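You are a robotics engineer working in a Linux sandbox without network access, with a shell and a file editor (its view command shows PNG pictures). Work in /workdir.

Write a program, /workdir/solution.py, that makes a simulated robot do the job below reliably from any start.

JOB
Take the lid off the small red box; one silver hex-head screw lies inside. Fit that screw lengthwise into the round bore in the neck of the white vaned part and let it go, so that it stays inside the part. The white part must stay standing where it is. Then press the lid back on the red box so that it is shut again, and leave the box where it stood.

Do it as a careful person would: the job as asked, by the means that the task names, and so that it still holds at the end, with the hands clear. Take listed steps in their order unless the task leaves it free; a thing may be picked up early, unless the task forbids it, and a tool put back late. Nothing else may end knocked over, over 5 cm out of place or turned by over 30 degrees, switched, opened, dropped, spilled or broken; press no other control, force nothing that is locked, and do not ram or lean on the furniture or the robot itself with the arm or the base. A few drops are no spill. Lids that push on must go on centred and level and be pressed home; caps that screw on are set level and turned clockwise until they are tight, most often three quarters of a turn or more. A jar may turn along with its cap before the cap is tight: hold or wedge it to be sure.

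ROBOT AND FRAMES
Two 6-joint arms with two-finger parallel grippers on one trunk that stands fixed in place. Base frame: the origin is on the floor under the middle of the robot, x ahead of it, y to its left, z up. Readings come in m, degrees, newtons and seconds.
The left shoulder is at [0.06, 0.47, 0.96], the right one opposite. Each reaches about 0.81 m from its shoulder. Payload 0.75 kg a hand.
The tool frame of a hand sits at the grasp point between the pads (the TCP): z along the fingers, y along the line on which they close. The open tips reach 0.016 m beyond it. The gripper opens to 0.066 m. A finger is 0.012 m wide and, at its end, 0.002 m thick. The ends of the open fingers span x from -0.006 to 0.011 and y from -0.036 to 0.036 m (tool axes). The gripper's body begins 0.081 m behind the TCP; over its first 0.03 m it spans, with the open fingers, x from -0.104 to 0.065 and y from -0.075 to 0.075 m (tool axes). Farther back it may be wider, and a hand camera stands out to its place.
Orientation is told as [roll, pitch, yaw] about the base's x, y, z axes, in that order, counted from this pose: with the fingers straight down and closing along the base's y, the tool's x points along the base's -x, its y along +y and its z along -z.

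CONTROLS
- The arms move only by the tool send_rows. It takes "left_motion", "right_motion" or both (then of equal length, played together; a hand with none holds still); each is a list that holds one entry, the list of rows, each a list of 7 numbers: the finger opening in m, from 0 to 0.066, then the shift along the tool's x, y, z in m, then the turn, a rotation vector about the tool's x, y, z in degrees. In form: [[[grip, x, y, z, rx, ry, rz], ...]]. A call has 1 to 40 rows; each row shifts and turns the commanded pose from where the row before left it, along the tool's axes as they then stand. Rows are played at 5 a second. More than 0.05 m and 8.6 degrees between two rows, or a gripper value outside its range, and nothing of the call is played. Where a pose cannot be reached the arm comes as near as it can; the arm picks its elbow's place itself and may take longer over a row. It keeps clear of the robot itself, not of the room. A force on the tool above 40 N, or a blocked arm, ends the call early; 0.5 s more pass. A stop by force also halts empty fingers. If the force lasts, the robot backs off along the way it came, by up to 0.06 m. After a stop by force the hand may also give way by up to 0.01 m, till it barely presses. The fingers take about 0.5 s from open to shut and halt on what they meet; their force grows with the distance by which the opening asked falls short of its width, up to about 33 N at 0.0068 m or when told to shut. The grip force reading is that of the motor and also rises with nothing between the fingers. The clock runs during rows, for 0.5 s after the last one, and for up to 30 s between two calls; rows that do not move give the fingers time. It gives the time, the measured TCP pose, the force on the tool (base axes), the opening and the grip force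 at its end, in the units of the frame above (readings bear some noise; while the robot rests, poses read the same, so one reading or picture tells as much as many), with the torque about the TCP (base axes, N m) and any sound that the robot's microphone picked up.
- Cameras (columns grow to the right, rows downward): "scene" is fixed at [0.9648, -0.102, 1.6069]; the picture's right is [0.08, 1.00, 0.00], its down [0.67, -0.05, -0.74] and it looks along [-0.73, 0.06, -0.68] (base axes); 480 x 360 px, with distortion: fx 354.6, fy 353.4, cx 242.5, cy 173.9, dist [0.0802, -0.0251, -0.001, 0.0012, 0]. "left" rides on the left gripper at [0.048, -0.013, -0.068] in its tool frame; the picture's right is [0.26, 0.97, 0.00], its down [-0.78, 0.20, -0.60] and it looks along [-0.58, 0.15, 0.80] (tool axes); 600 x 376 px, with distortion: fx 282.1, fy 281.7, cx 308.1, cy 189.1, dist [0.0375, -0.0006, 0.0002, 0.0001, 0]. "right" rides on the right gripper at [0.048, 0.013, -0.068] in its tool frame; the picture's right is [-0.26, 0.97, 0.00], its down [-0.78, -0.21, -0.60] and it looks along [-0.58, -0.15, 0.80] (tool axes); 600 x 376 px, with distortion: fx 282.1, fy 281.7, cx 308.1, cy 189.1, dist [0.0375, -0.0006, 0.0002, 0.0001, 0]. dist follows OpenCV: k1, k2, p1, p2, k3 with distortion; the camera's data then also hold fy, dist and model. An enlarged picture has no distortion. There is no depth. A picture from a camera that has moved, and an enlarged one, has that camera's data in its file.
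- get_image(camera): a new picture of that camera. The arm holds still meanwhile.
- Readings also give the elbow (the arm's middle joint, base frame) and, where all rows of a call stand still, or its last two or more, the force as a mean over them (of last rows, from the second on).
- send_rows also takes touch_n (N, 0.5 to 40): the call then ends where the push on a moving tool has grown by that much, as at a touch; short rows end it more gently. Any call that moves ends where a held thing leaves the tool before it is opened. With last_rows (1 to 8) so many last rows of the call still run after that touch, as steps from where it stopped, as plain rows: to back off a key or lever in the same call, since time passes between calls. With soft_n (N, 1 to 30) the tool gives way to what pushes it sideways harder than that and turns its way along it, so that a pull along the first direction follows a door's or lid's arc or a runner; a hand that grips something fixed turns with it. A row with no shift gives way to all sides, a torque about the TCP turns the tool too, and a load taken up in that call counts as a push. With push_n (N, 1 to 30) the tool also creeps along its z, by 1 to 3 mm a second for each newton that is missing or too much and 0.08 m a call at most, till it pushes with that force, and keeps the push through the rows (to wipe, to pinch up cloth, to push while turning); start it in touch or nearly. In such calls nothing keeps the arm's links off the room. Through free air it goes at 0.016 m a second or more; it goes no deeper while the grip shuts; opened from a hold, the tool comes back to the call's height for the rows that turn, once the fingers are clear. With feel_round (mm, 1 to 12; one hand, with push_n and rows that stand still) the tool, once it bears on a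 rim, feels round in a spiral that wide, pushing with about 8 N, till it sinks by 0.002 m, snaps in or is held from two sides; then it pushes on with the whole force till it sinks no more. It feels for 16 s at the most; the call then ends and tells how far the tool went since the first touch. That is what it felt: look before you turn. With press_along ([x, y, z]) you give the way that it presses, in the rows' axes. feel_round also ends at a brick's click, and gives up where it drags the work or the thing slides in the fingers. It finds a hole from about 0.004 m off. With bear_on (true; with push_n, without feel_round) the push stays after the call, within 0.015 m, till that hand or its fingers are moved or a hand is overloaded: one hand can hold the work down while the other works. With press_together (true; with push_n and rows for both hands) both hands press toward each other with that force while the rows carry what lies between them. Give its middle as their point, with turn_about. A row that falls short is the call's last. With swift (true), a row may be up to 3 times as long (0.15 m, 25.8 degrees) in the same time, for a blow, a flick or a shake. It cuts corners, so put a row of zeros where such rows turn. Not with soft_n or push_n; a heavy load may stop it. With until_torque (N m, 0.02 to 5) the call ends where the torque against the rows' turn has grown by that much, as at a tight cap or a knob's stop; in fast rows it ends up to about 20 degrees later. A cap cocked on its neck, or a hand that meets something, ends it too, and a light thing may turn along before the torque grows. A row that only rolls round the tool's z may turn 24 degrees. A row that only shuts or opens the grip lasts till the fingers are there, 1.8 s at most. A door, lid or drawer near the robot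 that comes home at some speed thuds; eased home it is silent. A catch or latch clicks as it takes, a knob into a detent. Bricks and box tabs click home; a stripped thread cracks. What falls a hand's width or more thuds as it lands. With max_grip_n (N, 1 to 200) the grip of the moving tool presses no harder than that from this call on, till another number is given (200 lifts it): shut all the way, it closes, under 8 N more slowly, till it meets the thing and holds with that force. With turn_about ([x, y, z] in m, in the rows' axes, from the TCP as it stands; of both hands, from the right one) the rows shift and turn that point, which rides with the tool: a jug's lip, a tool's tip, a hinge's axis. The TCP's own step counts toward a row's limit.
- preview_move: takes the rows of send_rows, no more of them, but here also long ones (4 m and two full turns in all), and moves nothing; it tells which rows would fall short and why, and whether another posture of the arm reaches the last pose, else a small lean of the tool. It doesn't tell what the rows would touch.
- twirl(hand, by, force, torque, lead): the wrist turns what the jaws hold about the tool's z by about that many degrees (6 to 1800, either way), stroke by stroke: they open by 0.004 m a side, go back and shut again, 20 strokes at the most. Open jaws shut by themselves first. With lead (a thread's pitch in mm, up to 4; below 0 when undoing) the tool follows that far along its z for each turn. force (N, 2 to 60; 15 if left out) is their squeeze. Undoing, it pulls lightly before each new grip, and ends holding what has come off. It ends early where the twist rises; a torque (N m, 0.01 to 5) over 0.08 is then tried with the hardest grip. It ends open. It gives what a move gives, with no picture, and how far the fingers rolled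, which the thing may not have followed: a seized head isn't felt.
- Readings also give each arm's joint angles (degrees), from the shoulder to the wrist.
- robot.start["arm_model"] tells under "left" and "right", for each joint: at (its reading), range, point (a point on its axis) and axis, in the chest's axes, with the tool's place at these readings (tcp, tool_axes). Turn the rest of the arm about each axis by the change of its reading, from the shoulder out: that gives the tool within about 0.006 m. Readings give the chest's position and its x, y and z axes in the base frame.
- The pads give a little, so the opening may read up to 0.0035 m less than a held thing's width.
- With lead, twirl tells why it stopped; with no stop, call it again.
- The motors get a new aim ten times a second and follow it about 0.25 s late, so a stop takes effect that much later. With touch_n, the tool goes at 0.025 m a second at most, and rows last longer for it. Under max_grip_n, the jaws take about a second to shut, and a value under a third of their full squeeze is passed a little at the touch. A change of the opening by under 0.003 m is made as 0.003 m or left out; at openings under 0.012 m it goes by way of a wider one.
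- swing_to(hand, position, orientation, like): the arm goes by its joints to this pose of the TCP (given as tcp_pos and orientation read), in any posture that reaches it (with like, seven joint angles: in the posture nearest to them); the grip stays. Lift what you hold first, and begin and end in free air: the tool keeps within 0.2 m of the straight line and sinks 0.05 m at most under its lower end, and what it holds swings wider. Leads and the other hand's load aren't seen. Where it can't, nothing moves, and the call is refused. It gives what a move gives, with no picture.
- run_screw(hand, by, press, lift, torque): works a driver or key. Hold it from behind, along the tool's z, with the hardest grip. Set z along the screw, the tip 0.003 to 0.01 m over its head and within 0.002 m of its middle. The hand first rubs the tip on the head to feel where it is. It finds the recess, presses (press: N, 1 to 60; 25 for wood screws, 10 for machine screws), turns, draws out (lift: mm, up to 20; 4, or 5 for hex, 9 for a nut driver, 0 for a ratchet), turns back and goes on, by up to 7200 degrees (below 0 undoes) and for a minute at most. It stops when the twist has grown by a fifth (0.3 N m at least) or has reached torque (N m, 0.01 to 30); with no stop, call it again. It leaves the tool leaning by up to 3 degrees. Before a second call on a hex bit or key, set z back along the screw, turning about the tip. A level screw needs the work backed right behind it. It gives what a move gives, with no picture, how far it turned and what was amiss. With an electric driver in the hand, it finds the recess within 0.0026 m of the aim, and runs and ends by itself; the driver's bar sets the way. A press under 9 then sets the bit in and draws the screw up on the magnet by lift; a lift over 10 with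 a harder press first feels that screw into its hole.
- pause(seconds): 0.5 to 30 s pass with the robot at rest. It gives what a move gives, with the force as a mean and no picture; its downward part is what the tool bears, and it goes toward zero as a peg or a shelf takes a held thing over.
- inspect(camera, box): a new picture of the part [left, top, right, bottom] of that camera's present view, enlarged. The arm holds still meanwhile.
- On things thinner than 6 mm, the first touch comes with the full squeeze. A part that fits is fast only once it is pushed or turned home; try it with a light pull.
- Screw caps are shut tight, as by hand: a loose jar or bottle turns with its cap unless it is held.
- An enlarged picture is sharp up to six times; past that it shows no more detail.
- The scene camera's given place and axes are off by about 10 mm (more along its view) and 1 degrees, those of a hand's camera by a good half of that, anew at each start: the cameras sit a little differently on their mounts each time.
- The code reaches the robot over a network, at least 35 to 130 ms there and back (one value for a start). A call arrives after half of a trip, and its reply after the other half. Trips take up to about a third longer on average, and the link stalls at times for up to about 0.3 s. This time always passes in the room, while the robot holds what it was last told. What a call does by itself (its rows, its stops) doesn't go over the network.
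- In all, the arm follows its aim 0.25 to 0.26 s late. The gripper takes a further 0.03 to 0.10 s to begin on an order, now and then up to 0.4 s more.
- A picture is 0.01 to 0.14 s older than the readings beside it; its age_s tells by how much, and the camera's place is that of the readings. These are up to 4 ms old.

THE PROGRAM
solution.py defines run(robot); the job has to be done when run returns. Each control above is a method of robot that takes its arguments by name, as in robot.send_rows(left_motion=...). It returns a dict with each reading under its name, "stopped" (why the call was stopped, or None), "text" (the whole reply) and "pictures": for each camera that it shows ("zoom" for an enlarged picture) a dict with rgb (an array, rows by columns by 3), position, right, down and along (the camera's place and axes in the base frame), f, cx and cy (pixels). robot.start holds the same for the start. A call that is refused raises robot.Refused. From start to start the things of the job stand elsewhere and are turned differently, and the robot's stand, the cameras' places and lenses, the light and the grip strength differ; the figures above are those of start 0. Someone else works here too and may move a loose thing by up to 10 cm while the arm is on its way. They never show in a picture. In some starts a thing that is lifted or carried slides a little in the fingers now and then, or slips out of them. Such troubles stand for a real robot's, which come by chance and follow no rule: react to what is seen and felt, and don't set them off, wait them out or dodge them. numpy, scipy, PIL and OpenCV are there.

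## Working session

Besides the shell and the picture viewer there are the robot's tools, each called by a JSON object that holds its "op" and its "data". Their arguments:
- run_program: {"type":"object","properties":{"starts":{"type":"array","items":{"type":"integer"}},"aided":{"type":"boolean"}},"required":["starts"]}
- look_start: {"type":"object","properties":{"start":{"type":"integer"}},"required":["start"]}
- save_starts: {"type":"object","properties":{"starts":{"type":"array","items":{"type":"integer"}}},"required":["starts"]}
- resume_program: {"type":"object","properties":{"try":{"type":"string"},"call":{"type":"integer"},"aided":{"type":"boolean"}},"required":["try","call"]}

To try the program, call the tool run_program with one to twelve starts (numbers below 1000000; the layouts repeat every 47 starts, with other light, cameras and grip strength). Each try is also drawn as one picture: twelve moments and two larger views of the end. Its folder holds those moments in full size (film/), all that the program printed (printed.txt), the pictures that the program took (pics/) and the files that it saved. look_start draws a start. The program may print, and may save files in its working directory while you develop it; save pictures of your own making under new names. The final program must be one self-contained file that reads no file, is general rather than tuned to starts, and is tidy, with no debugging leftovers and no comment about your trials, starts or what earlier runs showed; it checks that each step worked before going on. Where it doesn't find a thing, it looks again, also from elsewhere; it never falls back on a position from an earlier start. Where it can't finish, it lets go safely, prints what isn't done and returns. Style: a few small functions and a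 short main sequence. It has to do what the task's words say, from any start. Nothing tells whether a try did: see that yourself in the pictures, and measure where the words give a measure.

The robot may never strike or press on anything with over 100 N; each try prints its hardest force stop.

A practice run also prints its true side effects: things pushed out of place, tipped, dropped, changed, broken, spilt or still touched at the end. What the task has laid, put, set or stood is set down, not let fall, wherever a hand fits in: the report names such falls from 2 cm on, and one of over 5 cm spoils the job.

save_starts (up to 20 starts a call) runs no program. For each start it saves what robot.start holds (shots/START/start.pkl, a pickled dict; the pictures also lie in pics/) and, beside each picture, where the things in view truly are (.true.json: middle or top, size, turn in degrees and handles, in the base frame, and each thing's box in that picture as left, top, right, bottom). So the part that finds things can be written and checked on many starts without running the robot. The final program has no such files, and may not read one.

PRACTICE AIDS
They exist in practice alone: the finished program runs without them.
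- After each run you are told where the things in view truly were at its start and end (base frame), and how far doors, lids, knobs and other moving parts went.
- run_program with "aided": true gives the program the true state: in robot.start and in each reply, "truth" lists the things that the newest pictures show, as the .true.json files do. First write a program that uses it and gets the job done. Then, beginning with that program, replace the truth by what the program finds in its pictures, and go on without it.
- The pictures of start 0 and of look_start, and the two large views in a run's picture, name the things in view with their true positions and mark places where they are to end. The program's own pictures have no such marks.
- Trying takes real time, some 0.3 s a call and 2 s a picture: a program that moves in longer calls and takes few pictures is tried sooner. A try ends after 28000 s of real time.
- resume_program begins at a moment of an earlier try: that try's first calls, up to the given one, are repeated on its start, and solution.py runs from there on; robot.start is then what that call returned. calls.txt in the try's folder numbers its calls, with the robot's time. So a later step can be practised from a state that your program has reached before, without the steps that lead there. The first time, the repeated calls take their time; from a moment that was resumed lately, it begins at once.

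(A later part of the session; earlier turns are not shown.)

```bash
cd /workdir; wc -l dev/src/*; cat dev/src/a_base.py dev/src/c_room.py
```

```text
  331 dev/src/a_base.py
  263 dev/src/b_see.py
  206 dev/src/c_room.py
  175 dev/src/d_plan.py
  148 dev/src/e_look.py
  332 dev/src/f_job.py
 1455 total
"""Open the red box, drop its screw into the bore of the white part, and shut the box again."""
import re
from functools import cache, partial
from itertools import chain, islice, product

import cv2
import numpy as np
from numpy.linalg import inv, norm
from scipy.ndimage import distance_transform_edt, map_coordinates
from scipy.optimize import least_squares
from scipy.spatial import cKDTree
from scipy.spatial.transform import Rotation

TABLE = 0.78                          # height of the bench; all lengths in m
BOX = np.array([0.0375, 0.055, 0.045])    # half width, half length, height
LID = np.array([0.0393, 0.0568, 0.0035])
HANDLE = np.array([0.005, 0.025, 0.020])
FLOOR, WALL = 0.004, 0.003            # thickness of the box's floor and walls
SCREW, HEAD = 0.058, 0.017            # the screw's length, and its head across the flats
PART_TOP, NECK, BORE = TABLE + 0.16, 0.029, 0.0215
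OPEN, NARROW, PINCH = 0.066, 0.026, 0.02    # openings of the fingers
TIP = np.array([0.003, 0.0, 0.016])   # middle of the fingertips in the tool frame
X, Y, Z = np.eye(3)
DOWN = np.diag([-1.0, 1.0, -1.0])     # the tool's axes with the fingers straight down
STIFFNESS = np.degrees([2.9, 4.3, 4.5, 1.05, 0.95, 1.0])    # of the joints, in N m/rad


class Trouble(Exception):
    """A step did not work out; it may be tried again."""


# ---------------------------------------------------------------- geometry

def frame(rotation=np.eye(3), position=(0, 0, 0)):
    pose = np.eye(4)
    pose[:3, :3], pose[:3, 3] = rotation, position
    return pose


def turn(axis, degrees):
    return cv2.Rodrigues(np.radians(degrees) * np.asarray(axis, float))[0]


def spin(rotation):
    return Rotation.from_matrix(rotation).as_rotvec()


def shifted(pose, by):
    return frame(pose[:3, :3], pose[:3, 3] + by)


def apply(pose, points):
    return np.asarray(points) @ pose[:3, :3].T + pose[:3, 3]


def standing(x, y, yaw=0.0, z=TABLE):
    return frame(turn(Z, yaw), (x, y, z))


def yaw_of(pose):
    return np.degrees(np.arctan2(pose[1, 0], pose[0, 0]))


def distance(a, b):
    return norm(a[:3, 3] - b[:3, 3])


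def pointing(azimuth, lean, roll=0.0):
    """Tool axes with the fingers leaning out of the vertical toward an azimuth."""
    return turn(Z, azimuth) @ turn(Y, -lean) @ DOWN @ turn(Z, roll)


def tip_at(rotation, point):
    return frame(rotation, point - rotation @ TIP)


def between(a, b, share):
    w = spin(a[:3, :3].T @ b[:3, :3])
    return frame(a[:3, :3] @ cv2.Rodrigues(w * share)[0], a[:3, 3] + share * (b[:3, 3] - a[:3, 3]))


def steps(a, b, length, degrees):
    angle = np.degrees(norm(spin(a[:3, :3].T @ b[:3, :3])))
    n = int(max(distance(a, b) / length, angle / degrees)) + 1
    return [between(a, b, (i + 1) / n) for i in range(n)]


# ---------------------------------------------------------------- the arms

class Hand:
    """One arm. q is what its motors read; pose is where the tool truly is, once calibrated."""

    def __init__(self, name, start, call):
        self.name, self.call = name, call
        model, joints = start["arm_model"][name], [0, 1, 3, 4, 5, 6]
        chest = frame(np.transpose(start["chest axes"]), start["chest position"])
        self.points = apply(chest, np.array(model["point"])[joints])
        axes = np.array(model["axis"])[joints] @ chest[:3, :3].T
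        self.axes = axes / norm(axes, axis=1, keepdims=True)
        self.twists = np.zeros((6, 4, 4))
        self.twists[:, :3, :3] = np.cross(np.eye(3), self.axes[:, None])
        self.twists[:, :3, 3] = np.cross(self.points, self.axes)
        self.rest = np.radians(model["at"])[joints]
        self.limits = np.radians(model["range"])[joints]
        self.tool = chest @ frame(Rotation.from_matrix(np.transpose(model["tool_axes"])).as_matrix(), model["tcp"])
        self.side = np.sign(self.points[1, 1])
        self.error = self.usual_error = np.zeros(6)
        self.thing, self.hold = None, frame()    # what the fingers hold, and its pose in the tool frame
        self.read(start)
        self.aim, self.grip = self.fk(self.q), OPEN
        self.mount = inv(self.aim) @ camera_pose(start["pictures"][name])
        self.camera = self.mount

    def links(self, q):
        a = (q - self.rest)[:, None, None]
        links = np.eye(4) + np.sin(a) * self.twists + (1 - np.cos(a)) * (self.twists @ self.twists)
        for i in range(1, 6):
            links[i] = links[i - 1] @ links[i]
        return links

    def fk(self, q):
        return self.links(q)[5] @ self.tool

    def pivots(self, q):
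        links = self.links(q)
        rotate = lambda v: np.einsum("nij,nj->ni", links[:, :3, :3], v)
        return rotate(self.points) + links[:, :3, 3], rotate(self.axes)

    def jacobian(self, q, point):
        points, axes = self.pivots(q)
        return np.vstack([np.cross(axes, point - points).T, axes.T])

    def ik(self, goal, q):
        for _ in range(40):
            pose = self.fk(q)
            miss = np.r_[goal[:3, 3] - pose[:3, 3], spin(goal[:3, :3] @ pose[:3, :3].T)]
            if norm(miss) < 1e-5:
                break
            J = self.jacobian(q, pose[:3, 3])
            step = np.linalg.solve(J.T @ J + 1e-5 * np.eye(6), J.T @ miss)
            q = q + step * min(1, 0.4 / np.abs(step).max())
        return q

    def lags(self, q):
        """How far each joint rests from its command under the hand's weight, and trails it by friction."""
        load = self.jacobian(q, apply(self.fk(q), -0.13 * Z))[2]
        return (np.radians([0, 0.27, -0.38, 0, 0, 0] + [0, 3.6, 0, 6, 2.8, 0] * load),
                np.radians([0.21, 0.17, 0.54, 0.18, 0.3, 0.25] + [0, 2.26, 0, 3.2, 0, 0] * np.abs(load)))

    def reaches(self, goal, stretch=0.592):
        return 0.25 < norm(goal[:3, 3] - 0.2 * goal[:3, 2] - self.points[1]) < stretch

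    def azimuth(self, point):
        return np.degrees(np.arctan2(point[1] - self.points[1, 1], point[0] - self.points[1, 0]))

    def posture(self, goal):
        """True joint angles for a pose, elbow up and forearm little rolled; None if there are none."""
        if not self.reaches(goal):
            return None
        base = np.radians(self.azimuth(goal[:3, 3] - 0.2 * goal[:3, 2])) * self.axes[0, 2]
        for bend, roll in product((1.0, -0.5), (0, 2, -2)):
            q = self.ik(goal, np.array([base, 0.4, 1.4, 0, bend, roll]))
            if np.cos(q[3]) < 0:
                q[3:] = q[3] + np.pi, -q[4], q[5] + np.pi
            q = (q + np.pi) % (2 * np.pi) - np.pi
            if np.abs(self.fk(q) - goal).max() < 1e-3 and q[2] > 0.3:
                return q if np.all((self.limits - (q - self.usual_error)[:, None]) * [-1, 1] > 0.1) else None
        return None

    def read(self, reply):
        value = lambda key: reply[f"{self.name}_{key}"]
        rotation = Rotation.from_euler("xyz", value("orientation"), degrees=True).as_matrix() @ DOWN
        self.q = self.ik(frame(rotation, value("tcp_pos")), np.radians(np.delete(value("joint angles"), 2)))
        self.width = value("width")
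        if self.width < 0.003:
            self.thing = None

    @property
    def angles(self):
        return self.q + self.error

    @property
    def pose(self):
        return self.fk(self.angles)

    @property
    def load(self):
        return apply(self.hold, POINTS[self.thing])

    @property
    def command(self):
        return self.ik(self.aim, self.q)

    def settle(self, q):
        """Let the robot itself swing to these joint readings, so that the commanded pose is known again."""
        self.aim = self.fk(q)
        orientation = Rotation.from_matrix(self.aim[:3, :3] @ DOWN).as_euler("xyz", degrees=True)
        self.call("swing_to", hand=self.name, position=self.aim[:3, 3].tolist(), orientation=orientation.tolist(),
                  like=np.insert(np.degrees(q), 2, 0).tolist())

    def play(self, path, **options):
        """Lead the commanded pose along a path of joint angles."""
        rows = []
        for q in path:
            for pose in steps(self.aim, self.fk(q), 0.045, 8):
                step, self.aim = inv(self.aim) @ pose, pose
                rows.append([self.grip, *step[:3, 3].tolist(), *np.degrees(spin(step[:3, :3])).tolist()])
        for first in range(0, len(rows), 40):
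            reply = self.call("send_rows", **{f"{self.name}_motion": [rows[first:first + 40]]}, **options)
            if reply["stopped"]:
                self.aim = self.fk(self.q)
                raise Trouble(reply["stopped"])
            if "out of reach" in reply["text"]:
                self.settle(self.q)
                raise Trouble(f"the {self.name} arm fell short of its way")

    def move(self, goal, step=0.02, trim=0):
        """Go straight to a pose, leading each joint by its lag; then trim what is left, so many times."""
        q, lag, path = self.q, self.command - self.q, []
        for pose in steps(self.pose, goal, step, 250 * step):
            last, q = q, self.ik(pose, q + self.error) - self.error
            sag, friction = self.lags(q)
            lag = lag + np.clip(np.abs(q - last) / 7e-4, 0, 1) * (sag + friction * np.sign(q - last) - lag)
            path.append(q + lag)
        self.play(path)
        for _ in range(trim):
            if distance(self.pose, goal) < 0.0007:
                break
            miss, lag = q - self.q, self.command - self.q
            lead = np.where(miss > 0, np.maximum(lag, sag + 0.7 * friction), np.minimum(lag, sag - 0.7 * friction))
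            self.play([np.where(np.abs(miss) > 5e-4, q + lead, self.q + lag)])

    def swing(self, *postures):
        """Go by the joints through these postures."""
        path, last = [self.command], self.q
        for q in np.array(postures) - self.error:
            sag, friction = self.lags(q)
            end, last = q + sag + friction * np.sign(q - last), q
            path += list(np.linspace(path[-1], end, int(np.abs(end - path[-1]).sum() / 0.12) + 2))
        self.play(path[2:])

    def pushing(self, force, point):
        """How far the command must lead the joints for the hand to exert this force at a point."""
        bend = self.jacobian(self.angles, point)[:3].T @ force / STIFFNESS
        sag, friction = self.lags(self.q)
        return bend + sag + friction * np.clip(bend / 0.005, -1, 1)

    def relax(self):
        self.play([self.q + self.lags(self.q)[0]])

    def jaws(self, width):
        if width != self.grip:
            self.grip = width
            self.play([self.command])

    def look(self):
        return View(self.call("get_image", camera=self.name)["pictures"][self.name], self)


# ---------------------------------------------------------------- pictures

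def camera_pose(picture):
    axes = np.transpose([picture["right"], picture["down"], picture["along"]])
    return frame(Rotation.from_matrix(axes).as_matrix(), picture["position"])


class View:
    """A hand camera's picture, freed of distortion, with the joint angles at which it was taken."""

    def __init__(self, picture, hand):
        f = picture["f"]
        self.K = np.array([[f, 0, picture["cx"]], [0, picture.get("fy", f), picture["cy"]], [0, 0, 1]])
        self.size = np.array(picture["rgb"].shape[1::-1])
        maps = cv2.initUndistortRectifyMap(self.K, np.array(picture.get("dist", [0.0] * 5)), None, self.K,
                                           self.size.tolist(), cv2.CV_32FC1)
        self.rgb = cv2.remap(picture["rgb"].astype(np.float32), *maps, cv2.INTER_LINEAR, borderMode=cv2.BORDER_REPLICATE)
        self.grey = cv2.GaussianBlur(self.rgb[..., 1], (0, 0), 0.7)
        self.valid = (np.min(maps, 0) > 2) & (maps[0] < self.size[0] - 3) & (maps[1] < self.size[1] - 3)
        self.hand, self.width = hand, hand.width
        self.q = hand.ik(camera_pose(picture) @ inv(hand.mount), hand.q)

    @property
    def pose(self):
        return self.hand.fk(self.q + self.hand.error) @ self.hand.camera

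    def project(self, points, pose=None):
        p = apply(inv(self.pose if pose is None else pose), points) @ self.K.T
        return p[..., :2] / np.maximum(p[..., 2:], 0.005)

    def onto(self, pixels, z):
        """Where the rays of these pixels meet the level plane at height z."""
        pose = self.pose
        rays = np.c_[pixels, np.ones(len(pixels))] @ (pose[:3, :3] @ inv(self.K)).T
        return pose[:3, 3] + rays * (z - pose[2, 3]) / np.minimum(rays[:, 2:], -1e-3)

    def covered(self, points, margin=2):
        """Mask of what a convex body, given by its points, covers of the picture."""
        mask, points = np.zeros(self.valid.shape, np.uint8), points[apply(inv(self.pose), points)[:, 2] > 0.015]
        if len(points) > 2:
            cv2.fillConvexPoly(mask, cv2.convexHull(self.project(points).astype(np.int32)), 1)
        return cv2.dilate(mask, np.ones((2 * margin + 1,) * 2)) > 0

    def clear(self, bodies=()):
        """Mask of the pixels that are hidden neither by this hand's fingers nor by the given bodies."""
        tool = self.pose @ inv(self.hand.camera)
        fingers = [self.covered(apply(tool, finger_points(self.width, [side]))) for side in (1, -1)]
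        return self.valid & ~np.any(fingers + [self.covered(body, 6) for body in bodies], 0)


def sample(image, pixels, order=1):
    return map_coordinates(image.astype(np.float32), [pixels[..., 1], pixels[..., 0]], order=order)


def normals_of(tangents):
    return tangents[..., ::-1] * [1, -1] / (norm(tangents, axis=-1, keepdims=True) + 1e-9)


def fit_edges(grey, usable, contour, x, spread):
    """Adjust x till a contour lies on dark-to-bright edges; gives x and the share of it that does."""
    first = x
    for reach in (5, 3, 2):
        pixels, normals = contour(x)
        probes = pixels[:, None] + normals[:, None] * np.arange(-reach, reach + 0.1, 0.25)[:, None]
        rise = sample(grey, probes + 0.7 * normals[:, None]) - sample(grey, probes - 0.7 * normals[:, None])
        found = probes[np.arange(len(pixels)), rise.argmax(1)]
        good = (rise.max(1) > 4) & (sample(usable, probes, 0).min(1) > 0)
        misses = lambda y: ((contour(y)[0] - found) * normals).sum(1)[good]
        x = least_squares(lambda y: np.r_[misses(y), 0.5 * (y - first) / spread], x,
                          loss="cauchy", f_scale=0.5, x_scale=spread, max_nfev=15).x
    return x, (np.abs(misses(x)) < 0.8).sum() / len(pixels)


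# ---------------------------------------------------------------- keeping clear

def shell(low, high, gap=0.012):
    """Points over the faces of a block."""
    axes = [np.linspace(a, b, int((b - a) / gap) + 2) for a, b in zip(low, high)]
    points = np.array(list(product(*axes)))
    return points[(np.isclose(points, low) | np.isclose(points, high)).any(1)]


def finger_points(width, sides=(1, -1)):
    z, knots = np.arange(0.016, -0.076, -0.005), [-0.075, -0.047, -0.03, -0.01, 0.016]
    xs = [np.interp(z, knots, v) for v in ([-0.02, -0.03, -0.021, -0.012, -0.003], [0.02, 0.03, 0.021, 0.014, 0.008])]
    ys = [np.interp(z, knots, v) + width / 2 for v in ([0.007, 0.006, 0.004, 0.002, 0], [0.027, 0.027, 0.022, 0.013, 0.002])]
    return np.vstack([np.c_[x, side * y, z] for x, y, side in product(xs, ys, sides)])


GRIPPER = np.vstack([shell([-0.02, -0.075, -0.098], [0.02, 0.075, -0.075]),
                     shell([-0.105, -0.025, -0.137], [-0.058, 0.025, -0.093]),
                     shell([0.042, -0.03, -0.092], [0.065, 0.03, -0.062]),
                     shell([-0.038, -0.033, -0.23], [0.033, 0.033, -0.09], 0.018)])


FIXTURES = np.array([[[0.51, 0.12, 1.17], [9, 9, 9]],       # blocks of the room to keep out of: the scanner's leads,
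                     [[0.57, 0.02, 1.05], [9, 9, 9]],       # the scanner,
                     [[0.42, -9, 0], [9, -0.40, 9]],        # the side wall of the booth,
                     [[-9, -9, 0], [0.2, 9, 0.83]]])        # and the robot's own stand
LID_BLOCK = np.array([LID[0], LID[1], HANDLE[2]])
POINTS = {"lid": shell(LID * [-1, -1, 0], LID, 0.02), None: np.zeros((0, 3)),
          "screw": shell([-HEAD / 2, -SCREW / 2, 0.002], [HEAD / 2, SCREW / 2, HEAD], 0.02)}
FOREARM = np.array([[radius * c, radius * s, along] for radius, (c, s, _), along in product([0.04], circle(1, 0, 8), np.arange(0, 0.25, 0.03))])


@cache
def tool_points(width):
    return np.vstack([finger_points(width), GRIPPER])


def body(hand, q, width=None):
    """Points over an arm from the forearm to the fingertips."""
    points, axes = hand.pivots(q)
    across = np.cross(axes[2], axes[3])
    forearm = frame(np.c_[axes[2], across, axes[3] * np.sign(axes[3] @ (points[2] - points[4]))], points[4])
    return np.vstack([apply(hand.fk(q), tool_points(hand.grip if width is None else width)), apply(forearm, FOREARM)])


def outside(excess):
    """Signed distance from a solid, given how far each point lies beyond each of its faces."""
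    return norm(np.maximum(excess, 0), axis=1) + np.minimum(excess.max(1), 0)


def from_block(points, pose, size):
    p = apply(inv(pose), points)
    return outside(np.c_[np.abs(p[:, :2]) - size[:2], p[:, 2] - size[2], -p[:, 2]]).min()


def from_part(points, mouth):
    """Clearance from the white part: a wide foot and a narrow neck."""
    return min(outside(np.c_[norm(points[:, :2] - mouth[:2], axis=1) - radius, points[:, 2] - mouth[2] + below]).min()
               for radius, below in ((0.05, 0.09), (NECK + 0.003, 0)))


class Cell:
    """The two hands, and what is known of the things on the bench."""

    def __init__(self, robot):
        self.robot, self.hands = robot, [Hand(name, robot.start, self.call) for name in ("left", "right")]
        self.box = self.lid = self.mouth = self.home = self.free = self.tall = None
        self.shut, self.fitted, self.caution, self.dice = True, False, 1, np.random.default_rng(0)

    def call(self, control, **arguments):
        """Use one of the robot's controls; keep the readings, and note when the lid is heard to pop or snap."""
        try:
            reply = getattr(self.robot, control)(**arguments)
        except self.robot.Refused as refusal:
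            raise Trouble(refusal) from None
        for hand in self.hands:
            if f"{hand.name}_tcp_pos" in reply:
                hand.read(reply)
        for sound in re.findall(r"pop|snap", "".join(re.findall(r"heard:.*", reply["text"]))):
            self.shut = sound == "snap"
        return reply

    def holding(self, thing):
        return next((hand for hand in self.hands if hand.thing == thing), None)

    @property
    def covered(self):
        """Whether the lid is on the box, be it shut or loose."""
        return self.shut or (self.lid is None and self.holding("lid") is None)

    def nearest_first(self, pose):
        return sorted(self.hands, key=lambda hand: norm(hand.points[1] - pose[:3, 3]))

    def other(self, hand):
        return self.hands[hand is self.hands[0]]

    def beside(self, hand, q=None):
        """A function that gives the clearance of points from the other arm, as it stands or at a posture."""
        other = self.other(hand)
        tree = cKDTree(body(other, other.angles if q is None else q))
        return lambda points: tree.query(points, distance_upper_bound=0.06)[0].min() - 0.008

    def gap(self, points):
        """Clearance from the bench, the things that stand on it (but for the red ones) and what hangs over it."""
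        above = points[:, 2] - PART_TOP
        gaps = [(points[:, 2] - TABLE).min() + 0.008] + [np.maximum(low - points, points - high).max(1).min() for low, high in FIXTURES]
        if self.tall is None:
            return min(*gaps, above.min())
        return min(*gaps, np.maximum(lookup(self.tall, points), above).min(), from_part(points, self.mouth))

    def red_gap(self, points):
        blocks = (self.box, LID_BLOCK + BOX[2] * Z if self.covered else BOX), (self.lid, LID_BLOCK)
        return min([from_block(points, pose, size) for pose, size in blocks if pose is not None], default=1)

    def room_for(self, pose, margin, part_margin):
        """Whether the bench is bare under a box or lid at this pose."""
        points = apply(pose, POINTS["lid"])
        return lookup(self.free, points).min() > margin and from_part(points, self.mouth) > part_margin

    def posture(self, hand, pose, width, margin=0.015, tips=True, beside=None):
        """Joint angles for a pose, if it is in reach with a bent wrist and clear of things; else None."""
        margin *= self.caution
        q = hand.posture(pose) if hand.reaches(pose) and self.gap(apply(pose, GRIPPER[::3])) > margin else None
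        if q is None or abs(q[4]) < 0.25:
            return None
        points = body(hand, q, width)
        points = points if tips else points[norm(points - pose[:3, 3], axis=1) > 0.045]
        return q if min(self.gap(points), (beside or self.beside(hand))(points)) > margin else None


def home(hand):
    return frame(DOWN, (0.27, 0.36 * hand.side, 1.12))


def route(start, goal, free, dice, low, high):
    """Postures that lead from start to goal in straight, free pieces; sought at random between low and high."""
    clear = lambda a, b: all(map(free, np.linspace(a, b, int(np.abs(b - a).sum() / 0.07) + 2)[1:]))
    nearest = lambda ways, q: min(ways, key=lambda way: norm(way[-1] - q))
    trees, out, back = ([[start]], [[goal]]), [start], [goal]
    for attempt in range(800):
        if out and clear(out[-1], back[-1]):
            way, postures = out + back[::-1], [start]
            while len(way) > 1:
                way = way[next(i for i in range(len(way) - 1, 0, -1) if i == 1 or clear(way[0], way[i])):]
                postures.append(way[0])
            return postures[1:]
        side, lure, out = attempt % 2, dice.uniform(low, high), None
        way = nearest(trees[side], lure)
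        q = way[-1] + (lure - way[-1]) * min(1, dice.uniform(0.2, 0.9) / norm(lure - way[-1]))
        if clear(way[-1], q):
            trees[side].append(way + [q])
            out, back = (nearest(tree, q) for tree in trees)
    return None


def way_to(cell, hand, goal):
    """The postures by which a hand gets to a posture without meeting anything; None if there are none."""
    if goal is None:
        return None
    beside = cell.beside(hand)

    def gap(q):
        points = np.vstack([body(hand, q), apply(hand.fk(q), hand.load)])
        return min(cell.gap(points), cell.red_gap(points), beside(points))

    ends = [(hand.angles, gap(hand.angles)), (goal, max(gap(goal), 0.004))]
    free = lambda q: gap(q) > min(0.026, *(room - 0.003 + 0.025 * norm(q - end) for end, room in ends))
    span = np.array([hand.angles, goal, hand.posture(home(hand))])
    return route(hand.angles, goal, free, cell.dice, np.maximum(span.min(0) - 0.35, hand.limits[:, 0] + 0.15),
                 np.minimum(span.max(0) + 0.25, hand.limits[:, 1] - 0.15))


def travel(cell, hand, pose):
    way = way_to(cell, hand, hand.posture(pose))
    if way is None:
        raise Trouble(f"the {hand.name} hand has no clear way")
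    len(way) > 1 and note("    route", hand.name, len(way))  # dbg
    hand.swing(*way)


def park(cell, hand):
    hand.error = hand.usual_error
    if distance(hand.pose, home(hand)) > 0.04:
        travel(cell, hand, home(hand))
    hand.jaws(hand.grip if hand.thing else OPEN)


def view_pose(hand, rotation, target, length, laden=False):
    """The pose from which the camera sees a target at this distance: between the open fingers, or past a load."""
    ray = turn(X, 15 * hand.side) @ turn(Y, -14) @ Z if laden else turn(Y, -21) @ Z
    return frame(rotation, target - rotation @ (hand.camera[:3, 3] * [1, laden, 1] + length * ray))


def outlooks(cell, hand, target, lengths, height=TABLE):
    """Clear postures that keep the hand above a height and show a target, each with the camera's place."""
    found = []
    for azimuth, lean, roll in product((-30, 0, 30), (0, 20, 40, 55), (-50, 0, 50, -130, 130)):
        for length in lengths:
            pose = view_pose(hand, pointing(hand.azimuth(target) + azimuth, lean, roll), target, length, bool(hand.thing))
            if hand.reaches(pose) and apply(pose, np.vstack([TIP, GRIPPER]))[:, 2].min() > height + 0.03:
                q = cell.posture(hand, pose, hand.grip, 0.03)
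                if q is not None and cell.red_gap(body(hand, q)) > 0.03:
                    found.append((q, (pose @ hand.camera)[:3, 3]))
                    break
    return found
```

```bash
cd /workdir; cat dev/src/d_plan.py dev/src/e_look.py
```

```text
# ---------------------------------------------------------------- choosing poses

def first(items):
    return next((item for item in items if item is not None), None)


def planned(cell, plan, complaint):
    """What plan() finds once the empty hands are parked, if need be with narrower margins."""
    for hand in sorted(cell.hands, key=lambda hand: -hand.pose[2, 3]):
        if hand.thing is None:
            park(cell, hand)
    for cell.caution in (1, 0.6, 0.3):
        found = plan()
        cell.caution < 1 and note("    caution", cell.caution, complaint)  # dbg
        cell.caution = 1
        if found is not None:
            return found
    raise Trouble(complaint)


def lid_on(box):
    return shifted(box, BOX[2] * Z)


def handle_grips(cell, hand, *lids):
    """Ways to pinch the handle by its ends at all these poses of the lid, in its frame; the most upright first."""
    for lean, roll in product((0, 12, -12, 24, -24, 34, -34), (0, 180)):
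        rotation = pointing(0, lean, roll)
        grip = tip_at(rotation, 0.0135 * Z + 0.008 * rotation[:, 2])
        if all(handle_posture(cell, hand, lid, grip) is not None for lid in lids):
            yield grip


def carrier(cell, *lids):
    """A hand, with its grip, that can take the lid to all these poses; None if there is none."""
    return first((hand, grip) for hand in cell.nearest_first(lids[0]) for grip in handle_grips(cell, hand, *lids))


def handle_posture(cell, hand, lid, grip):
    """The posture for a grip on the handle, if the lid can also be looked at from just behind it."""
    pose = lid @ grip
    if cell.posture(hand, view_pose(hand, pose[:3, :3], lid[:3, 3] + 0.01 * Z * np.sign(TABLE + 0.02 - lid[2, 3]), 0.17), OPEN) is None:
        return None
    return cell.posture(hand, pose, OPEN, tips=False)


def wall_push(cell, hand, box, beside):
    """A pose in the box's frame that sets the lower fingertip on an end wall under the lid, and the wall's inward normal."""
    for (lean, roll), skew, end, side in product(((70, 90), (66, 68), (62, 45)), (0, 15, -15, 28, -28), (1, -1), (1, -1)):
        rotation, inward = pointing(-90 * end + skew, lean, side * roll), -end * Y
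        lower_finger = -np.sign(rotation[2, 1]) * NARROW / 2 * rotation[:, 1]
        push = tip_at(rotation, -inward * (BOX[1] + 0.003) + 0.04 * Z - lower_finger)
        poses = [box @ shifted(push, -0.012 * inward), view_pose(hand, (box @ push)[:3, :3], apply(box, 0.035 * Z), 0.22), box @ push]
        if hand.reaches(poses[2], 0.56) and all(cell.posture(hand, pose, width, 0.014, False, beside) is not None
                                                 for pose, width in zip(poses, (NARROW, OPEN, NARROW))):
            return push, inward
    return None


def wall_gap(points):
    """How far points in the box's frame keep inside its walls."""
    low = points[points[:, 2] < BOX[2] + 0.002]
    return (BOX[:2] - WALL - np.abs(low[:, :2])).min()


def screw_grips(screw, box):
    """Ways to pinch a lying screw near its tip, as tool poses in its frame; the best first."""
    ways = []
    for along, lean, roll in product((-0.015, -0.008), (0, 8, -8, 16, -16, 24, -24), (0, 180)):
        centred = 0 if box is None else np.degrees(np.arctan(apply(inv(screw) @ box, along * Y)[0] / 0.05))
        for side in np.linspace(centred, 0, int(abs(centred) / 4) + 1):
            rotation = turn(Y, side) @ pointing(90, lean, roll)
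            grip = tip_at(rotation, along * Y + (0.0085 + 0.002 * abs(side) / 20) * Z + 0.0075 * rotation[:, 2])
            gap = 1 if box is None else wall_gap(apply(inv(box) @ screw @ grip, finger_points(PINCH)))
            if gap > -0.005:
                ways.append((min(gap, 0.002) - 0.3 * along - 0.00002 * abs(lean - 8), grip))
    return [grip for _, grip in sorted(ways, key=lambda way: -way[0])]


def insertion(cell, hand, grip):
    """A tool pose, counted from the mouth, that holds a screw so gripped head first in the bore; else None."""
    at = lambda pose: shifted(pose, cell.mouth)
    for depth, tilt, skew in product((0.028, 0.02, 0.012), (0, 8, 16), (20, -20, 40, -40, 0, 60, -60, 80, -80)):
        upright = frame(turn(X, tilt - 90), (SCREW / 2 - depth) * Z) @ shifted(grip, -HEAD / 2 * Z)
        heading = np.degrees(np.arctan2(upright[1, 2], upright[0, 2]))
        pose = frame(turn(Z, hand.azimuth(cell.mouth) + skew - heading)) @ upright
        poses = [at(shifted(pose, (depth + 0.015) * Z)), mouth_view(hand, pose, cell.mouth)]
        if (pose[2, 2] < 0.01 and all(map(hand.reaches, poses)) and cell.posture(hand, at(pose), NARROW, 0.005) is not None
                and all(cell.posture(hand, p, PINCH) is not None for p in poses)):
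            return pose
    return None


def mouth_view(hand, pose, mouth):
    """The pose, turned like the given one or tipped down from it, from which the mouth is looked at."""
    lean = np.degrees(np.arccos(-pose[2, 2]))
    across = np.cross(Z, pose[:3, 2])
    rotation = turn(across / norm(across), max(lean - (68 if pose[2, 0] > 0 else 35), 0)) @ pose[:3, :3]
    return view_pose(hand, rotation, mouth, 0.18, True)


def screw_plan(cell, screw, box, onward=True):
    """A hand and a grip with which it can take the screw and, if so asked, put it into the bore; else None."""
    for grip, hand in product(screw_grips(screw, box), cell.nearest_first(screw)):
        pose = screw @ grip
        target = screw[:3, 3] if box is None else apply(box, 0.035 * Z)
        poses = [shifted(pose, -0.06 * pose[:3, 2]), view_pose(hand, pose[:3, :3], target, 0.17)]
        if (all(map(hand.reaches, poses)) and cell.posture(hand, pose, PINCH, 0.012, tips=False) is not None
                and all(cell.posture(hand, p, OPEN) is not None for p in poses)
                and (not onward or insertion(cell, hand, grip) is not None)):
            return hand, grip
    return None


def shutting_plan(cell, lid):
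    """A hand and a grip that bring the lid from this pose onto the box, and its half turn there; else None."""
    for half_turns in round(yaw_of(inv(cell.box) @ lid) / 180) + np.arange(2):
        turned = frame(turn(Z, 180 * half_turns))
        found = carrier(cell, lid_on(cell.box) @ turned, lid)
        if found:
            return *found, turned
    return None


def opening_plan(cell, box):
    """For the box at this pose: the hand that takes the handle, its grip, and the other hand's push on the wall."""
    for lifter in cell.nearest_first(box):
        holder = cell.other(lifter)
        for grip in islice(handle_grips(cell, lifter, lid_on(box)), 3):
            push = wall_push(cell, holder, box, cell.beside(holder, lifter.posture(lid_on(box) @ grip)))
            if (push and first(bare_spots(cell, lifter, grip, box)) is not None
                    and all(screw_plan(cell, box @ frame(position=(x, 0.012, FLOOR)), box) for x in (-0.012, 0.012))):
                return lifter, grip, *push
    return None


def places_round(pose, gap, yaws):
    """Poses on the bench, in the order of how far they are shifted and turned from this one."""
    shifts = np.arange(-0.24, 0.241, gap)
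    moves = sorted(product(shifts, shifts, yaws), key=lambda move: np.hypot(*move[:2]) + abs(move[2]) / 700)
    return (standing(pose[0, 3] + dx, pose[1, 3] + dy, yaw_of(pose) + yaw) for dx, dy, yaw in moves)


def can_carry(cell, place):
    """Whether one hand can carry the box straight to a place, over bare bench."""
    return (all(cell.room_for(pose, 0.004, 0.008) for pose in steps(cell.box, place, 0.03, 30)[::-1])
            and carrier(cell, lid_on(place), lid_on(cell.box)))


def working_place(cell):
    """The nearest place to which the box can be carried so that both hands can work on it."""
    places = places_round(cell.box, 0.03, (0, 20, -20, 40, -40, 60, -60, 80, -80))
    return first(place for place in places if can_carry(cell, place) and opening_plan(cell, place))


def bare_spots(cell, hand, grip, box):
    """Places near the box, and well off the white part, on which this hand can lay what it holds; the best first."""
    for margin in (0.11, 0.06, 0.015):
        for spot in places_round(box, 0.02, (0, 30, -30, 60, -60, 90, -90)):
            points = apply(spot, POINTS["lid"])
            if (cell.room_for(spot, 0.008, margin) and from_block(points, box, BOX) > 0.03
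                    and (cell.lid is None or from_block(points, cell.lid, LID_BLOCK) > 0.01)
                    and from_block(apply(spot @ grip, finger_points(OPEN)), box, BOX) > 0.022):
                q = handle_posture(cell, hand, spot, grip)
                if q is not None and from_part(body(hand, q), cell.mouth) > margin:
                    yield spot


def resting_place(cell, hand):
    """Where to lay what a hand holds: if it can be, a place from which some hand can go on with it."""
    box = cell.box @ frame(turn(Z, 180 * round(yaw_of(inv(cell.box) @ hand.pose @ hand.hold) / 180)))
    spots = lambda: bare_spots(cell, hand, inv(hand.hold), box)
    handy = lambda spot: shutting_plan(cell, spot) if hand.thing == "lid" else screw_plan(cell, spot, None)
    return first(chain(filter(handy, islice(spots(), 600)), spots()))

# ---------------------------------------------------------------- looking for things

SWEEPS = ((0, 0.06), (0, 0.0), (15, 0.03))    # lean of the hand, and where a row of views begins


def views_from(cell, hand, postures):
    """A view from each of these postures to which there is a way."""
    for posture in postures:
        way = way_to(cell, hand, posture)
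        if way:
            hand.swing(*way)
            yield hand.look()


def sweep(cell, hand, lean, start):
    """Views of the bench from a row of places above it."""
    places = [(0.28, y * hand.side, 1.09) for y in start + 0.13 * np.arange(3)]
    views = list(views_from(cell, hand, [hand.posture(frame(pointing(0, lean), place)) for place in places]))
    park(cell, hand)
    return views


def spread_out(choices, count):
    """So many of the outlooks, as unlike each other as can be."""
    chosen = sorted(choices, key=lambda choice: norm(choice[0][[3, 5]]))[:1]
    while chosen and len(chosen) < min(count, len(choices)):
        chosen.append(max(choices, key=lambda c: min(norm((c[0] - d[0]) * [2, 2, 2, 1, 1, 0.5]) for d in chosen)))
    return [posture for posture, _ in chosen]


def calibrate_arms(cell, box):
    """Find the errors of the joint readings from views of the box; gives the box's pose and the views."""
    sightings = []
    for hand in cell.hands:
        choices = outlooks(cell, hand, apply(box, 0.03 * Z), (0.22, 0.26, 0.3, 0.35, 0.4), PART_TOP)
        for view in views_from(cell, hand, spread_out(choices, 5)):
            found = recognise(view, SHUT_BOX, box)
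            sightings += [(view, found[2])] if found else []
        park(cell, hand)
    if min(sum(view.hand is hand for view, _ in sightings) for hand in cell.hands) < 2:
        raise Trouble("a hand does not get a good sight of the box")
    box, errors, miss = fit_red(sightings, SHUT_BOX, box)
    note("calibrated", len(sightings), round(miss, 2), *[np.degrees(e) for e in errors.values()])  # dbg
    if miss > 5:
        raise Trouble("the views of the box disagree")
    for hand in cell.hands:
        hand.error = hand.usual_error = errors[hand]
    return box, [view for view, _ in sightings]


def survey(cell):
    """Find the box and the white part, calibrate cameras and arms, and map the bench."""
    views, box = [], None
    for hand in cell.hands:
        hand.settle(hand.posture(home(hand)))
    for row in SWEEPS:
        for hand in cell.hands:
            views += sweep(cell, hand, *row)
            calibrate_camera(hand, [view for view in views if view.hand is hand])
        if box is None:
            seen = max(filter(None, (recognise(view, SHUT_BOX) for view in views)), key=lambda found: len(found[2]), default=None)
            box, more = calibrate_arms(cell, seen[0]) if seen else (None, [])
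        mouth = None if box is None else first(find_mouth(view, box[:3, 3], 0.45) for view in views[::-1])
        if mouth is not None:
            cell.box, cell.mouth = box, np.r_[mouth[:2], PART_TOP]
            cell.free, cell.tall = map_bench(views + more, box, mouth)
            return
    raise Trouble("the red box and the white part were not both found")


def search(cell, hand, target, spot, height=PART_TOP, cost=None):
    """What spot() finds in a view: first from outlooks on the target, then from all over the bench."""
    choices, hand.error = outlooks(cell, hand, target, (0.2, 0.25, 0.3, 0.36), height), hand.usual_error
    postures = ([min(choices, key=cost)[0]] if cost and choices else []) + spread_out(choices, 3)
    found = first(map(spot, views_from(cell, hand, postures)))
    if found is not None:
        return found
    park(cell, hand)
    lookers = [h for h in cell.hands if h.pose[2, 3] > PART_TOP]
    return first(spot(view) for row in SWEEPS for looker in lookers for view in sweep(cell, looker, *row))


def in_the_way(cell, hand, name=None):
    """The bodies that may hide a thing from this hand's camera."""
    other, red = cell.other(hand), {"box": (cell.box, OPEN_BOX), "lid": (cell.lid, LOOSE_LID)}
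    bodies = [apply(other.pose, points) for points in (finger_points(other.width, [1]), finger_points(other.width, [-1]), GRIPPER)]
    bodies += [apply(pose, np.vstack(shape)) for key, (pose, shape) in red.items() if name not in (None, key) and pose is not None]
    return bodies + [apply(hand.pose, hand.load)]


def check_part(cell, hand, pose, within=0.12):
    """Before a hand takes up a pose near the white part, see that the part still stands where it did."""
    near = hand.posture(pose)
    if near is None or from_part(body(hand, near), cell.mouth) > within:
        return
    mouth = search(cell, hand, cell.mouth, lambda view: find_mouth(view, cell.mouth, 0.14, in_the_way(cell, view.hand)),
                   cost=lambda choice: norm((choice[0] - near) * [2, 2, 2, 1, 1, 0.5]) + 3 * norm((choice[1] - cell.mouth)[:2]))
    if mouth is None:
        raise Trouble("the white part is not to be seen")
    if norm((mouth - cell.mouth)[:2]) > 0.022:
        cell.mouth = np.r_[mouth[:2], PART_TOP]
        raise Trouble("the white part has been moved")


def locate(cell, hand, name, rotation, length=0.17):
    """Go close to the box or the lid, turned as the hand will work, and see just where it is from there."""
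    known, shape = getattr(cell, name), LOOSE_LID if name == "lid" else SHUT_BOX if cell.covered else OPEN_BOX
    target, hand.error = apply(known, 0.01 * Z if name == "lid" else 0.035 * Z), hand.usual_error
    spot = lambda view: recognise(view, shape, known, in_the_way(cell, view.hand, name))
    travel(cell, hand, view_pose(hand, rotation, target, length))
    close = spot(hand.look())
    found = close or search(cell, hand, target, spot)
    if found is None:
        raise Trouble(f"the {name} is not to be seen")
    twist = (yaw_of(inv(known) @ found[0]) + 90) % 180 - 90
    setattr(cell, name, standing(*found[0][:2, 3], yaw_of(known) + twist))
    note("  located", name, hand.name, (found[0] - known)[:2, 3] * 1e3, round(twist, 1), np.degrees(found[1] - hand.usual_error), off_truth(name, found[0]))  # dbg
    if not close or distance(found[0], known) > 0.035 or abs(twist) > 20:
        raise Trouble(f"the {name} is not where it was")
    hand.error = found[1]


def spot_screw(cell, view):
    """The screw's pose if this view shows it, in the open box or dropped on the bench."""
    found = recognise(view, OPEN_BOX, cell.box, in_the_way(cell, view.hand, "box"))
    if found:
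        cell.box, view.hand.error = found[:2]
        inside = [view.covered(apply(cell.box, slab(*BOX[:2] - WALL, 0.003, heights)), 0) for heights in ([BOX[2]], [FLOOR, HEAD])]
        screw = find_screw(view, TABLE + FLOOR, inside[0] & inside[1] & view.clear())
        if screw is not None:
            return screw
    places = view.onto(np.argwhere(np.ones_like(view.valid))[:, ::-1], TABLE)
    bare = (lookup(cell.free, places) > 0.004) & (norm(places - view.pose[:3, 3], axis=1) < 0.5)
    part = cell.mouth + np.vstack([circle(0.055, -0.16), circle(0.055, -0.085), circle(NECK + 0.005, 0)])
    return find_screw(view, TABLE, bare.reshape(view.valid.shape) & view.clear(in_the_way(cell, view.hand, "lid") + [part]))


def overhead(target):
    """A cost that prefers the outlooks straight above a target."""
    return lambda choice: norm((choice[1] - target) * [1, 1, 0.3])


def see_mouth(cell, hand, pose):
    """A close view of the bore's mouth, from behind a pose for putting the screw in, and the mouth's place in it."""
    travel(cell, hand, mouth_view(hand, pose, cell.mouth))
    view = hand.look()
    return view, find_mouth(view, cell.mouth, 0.03, in_the_way(cell, hand))
```

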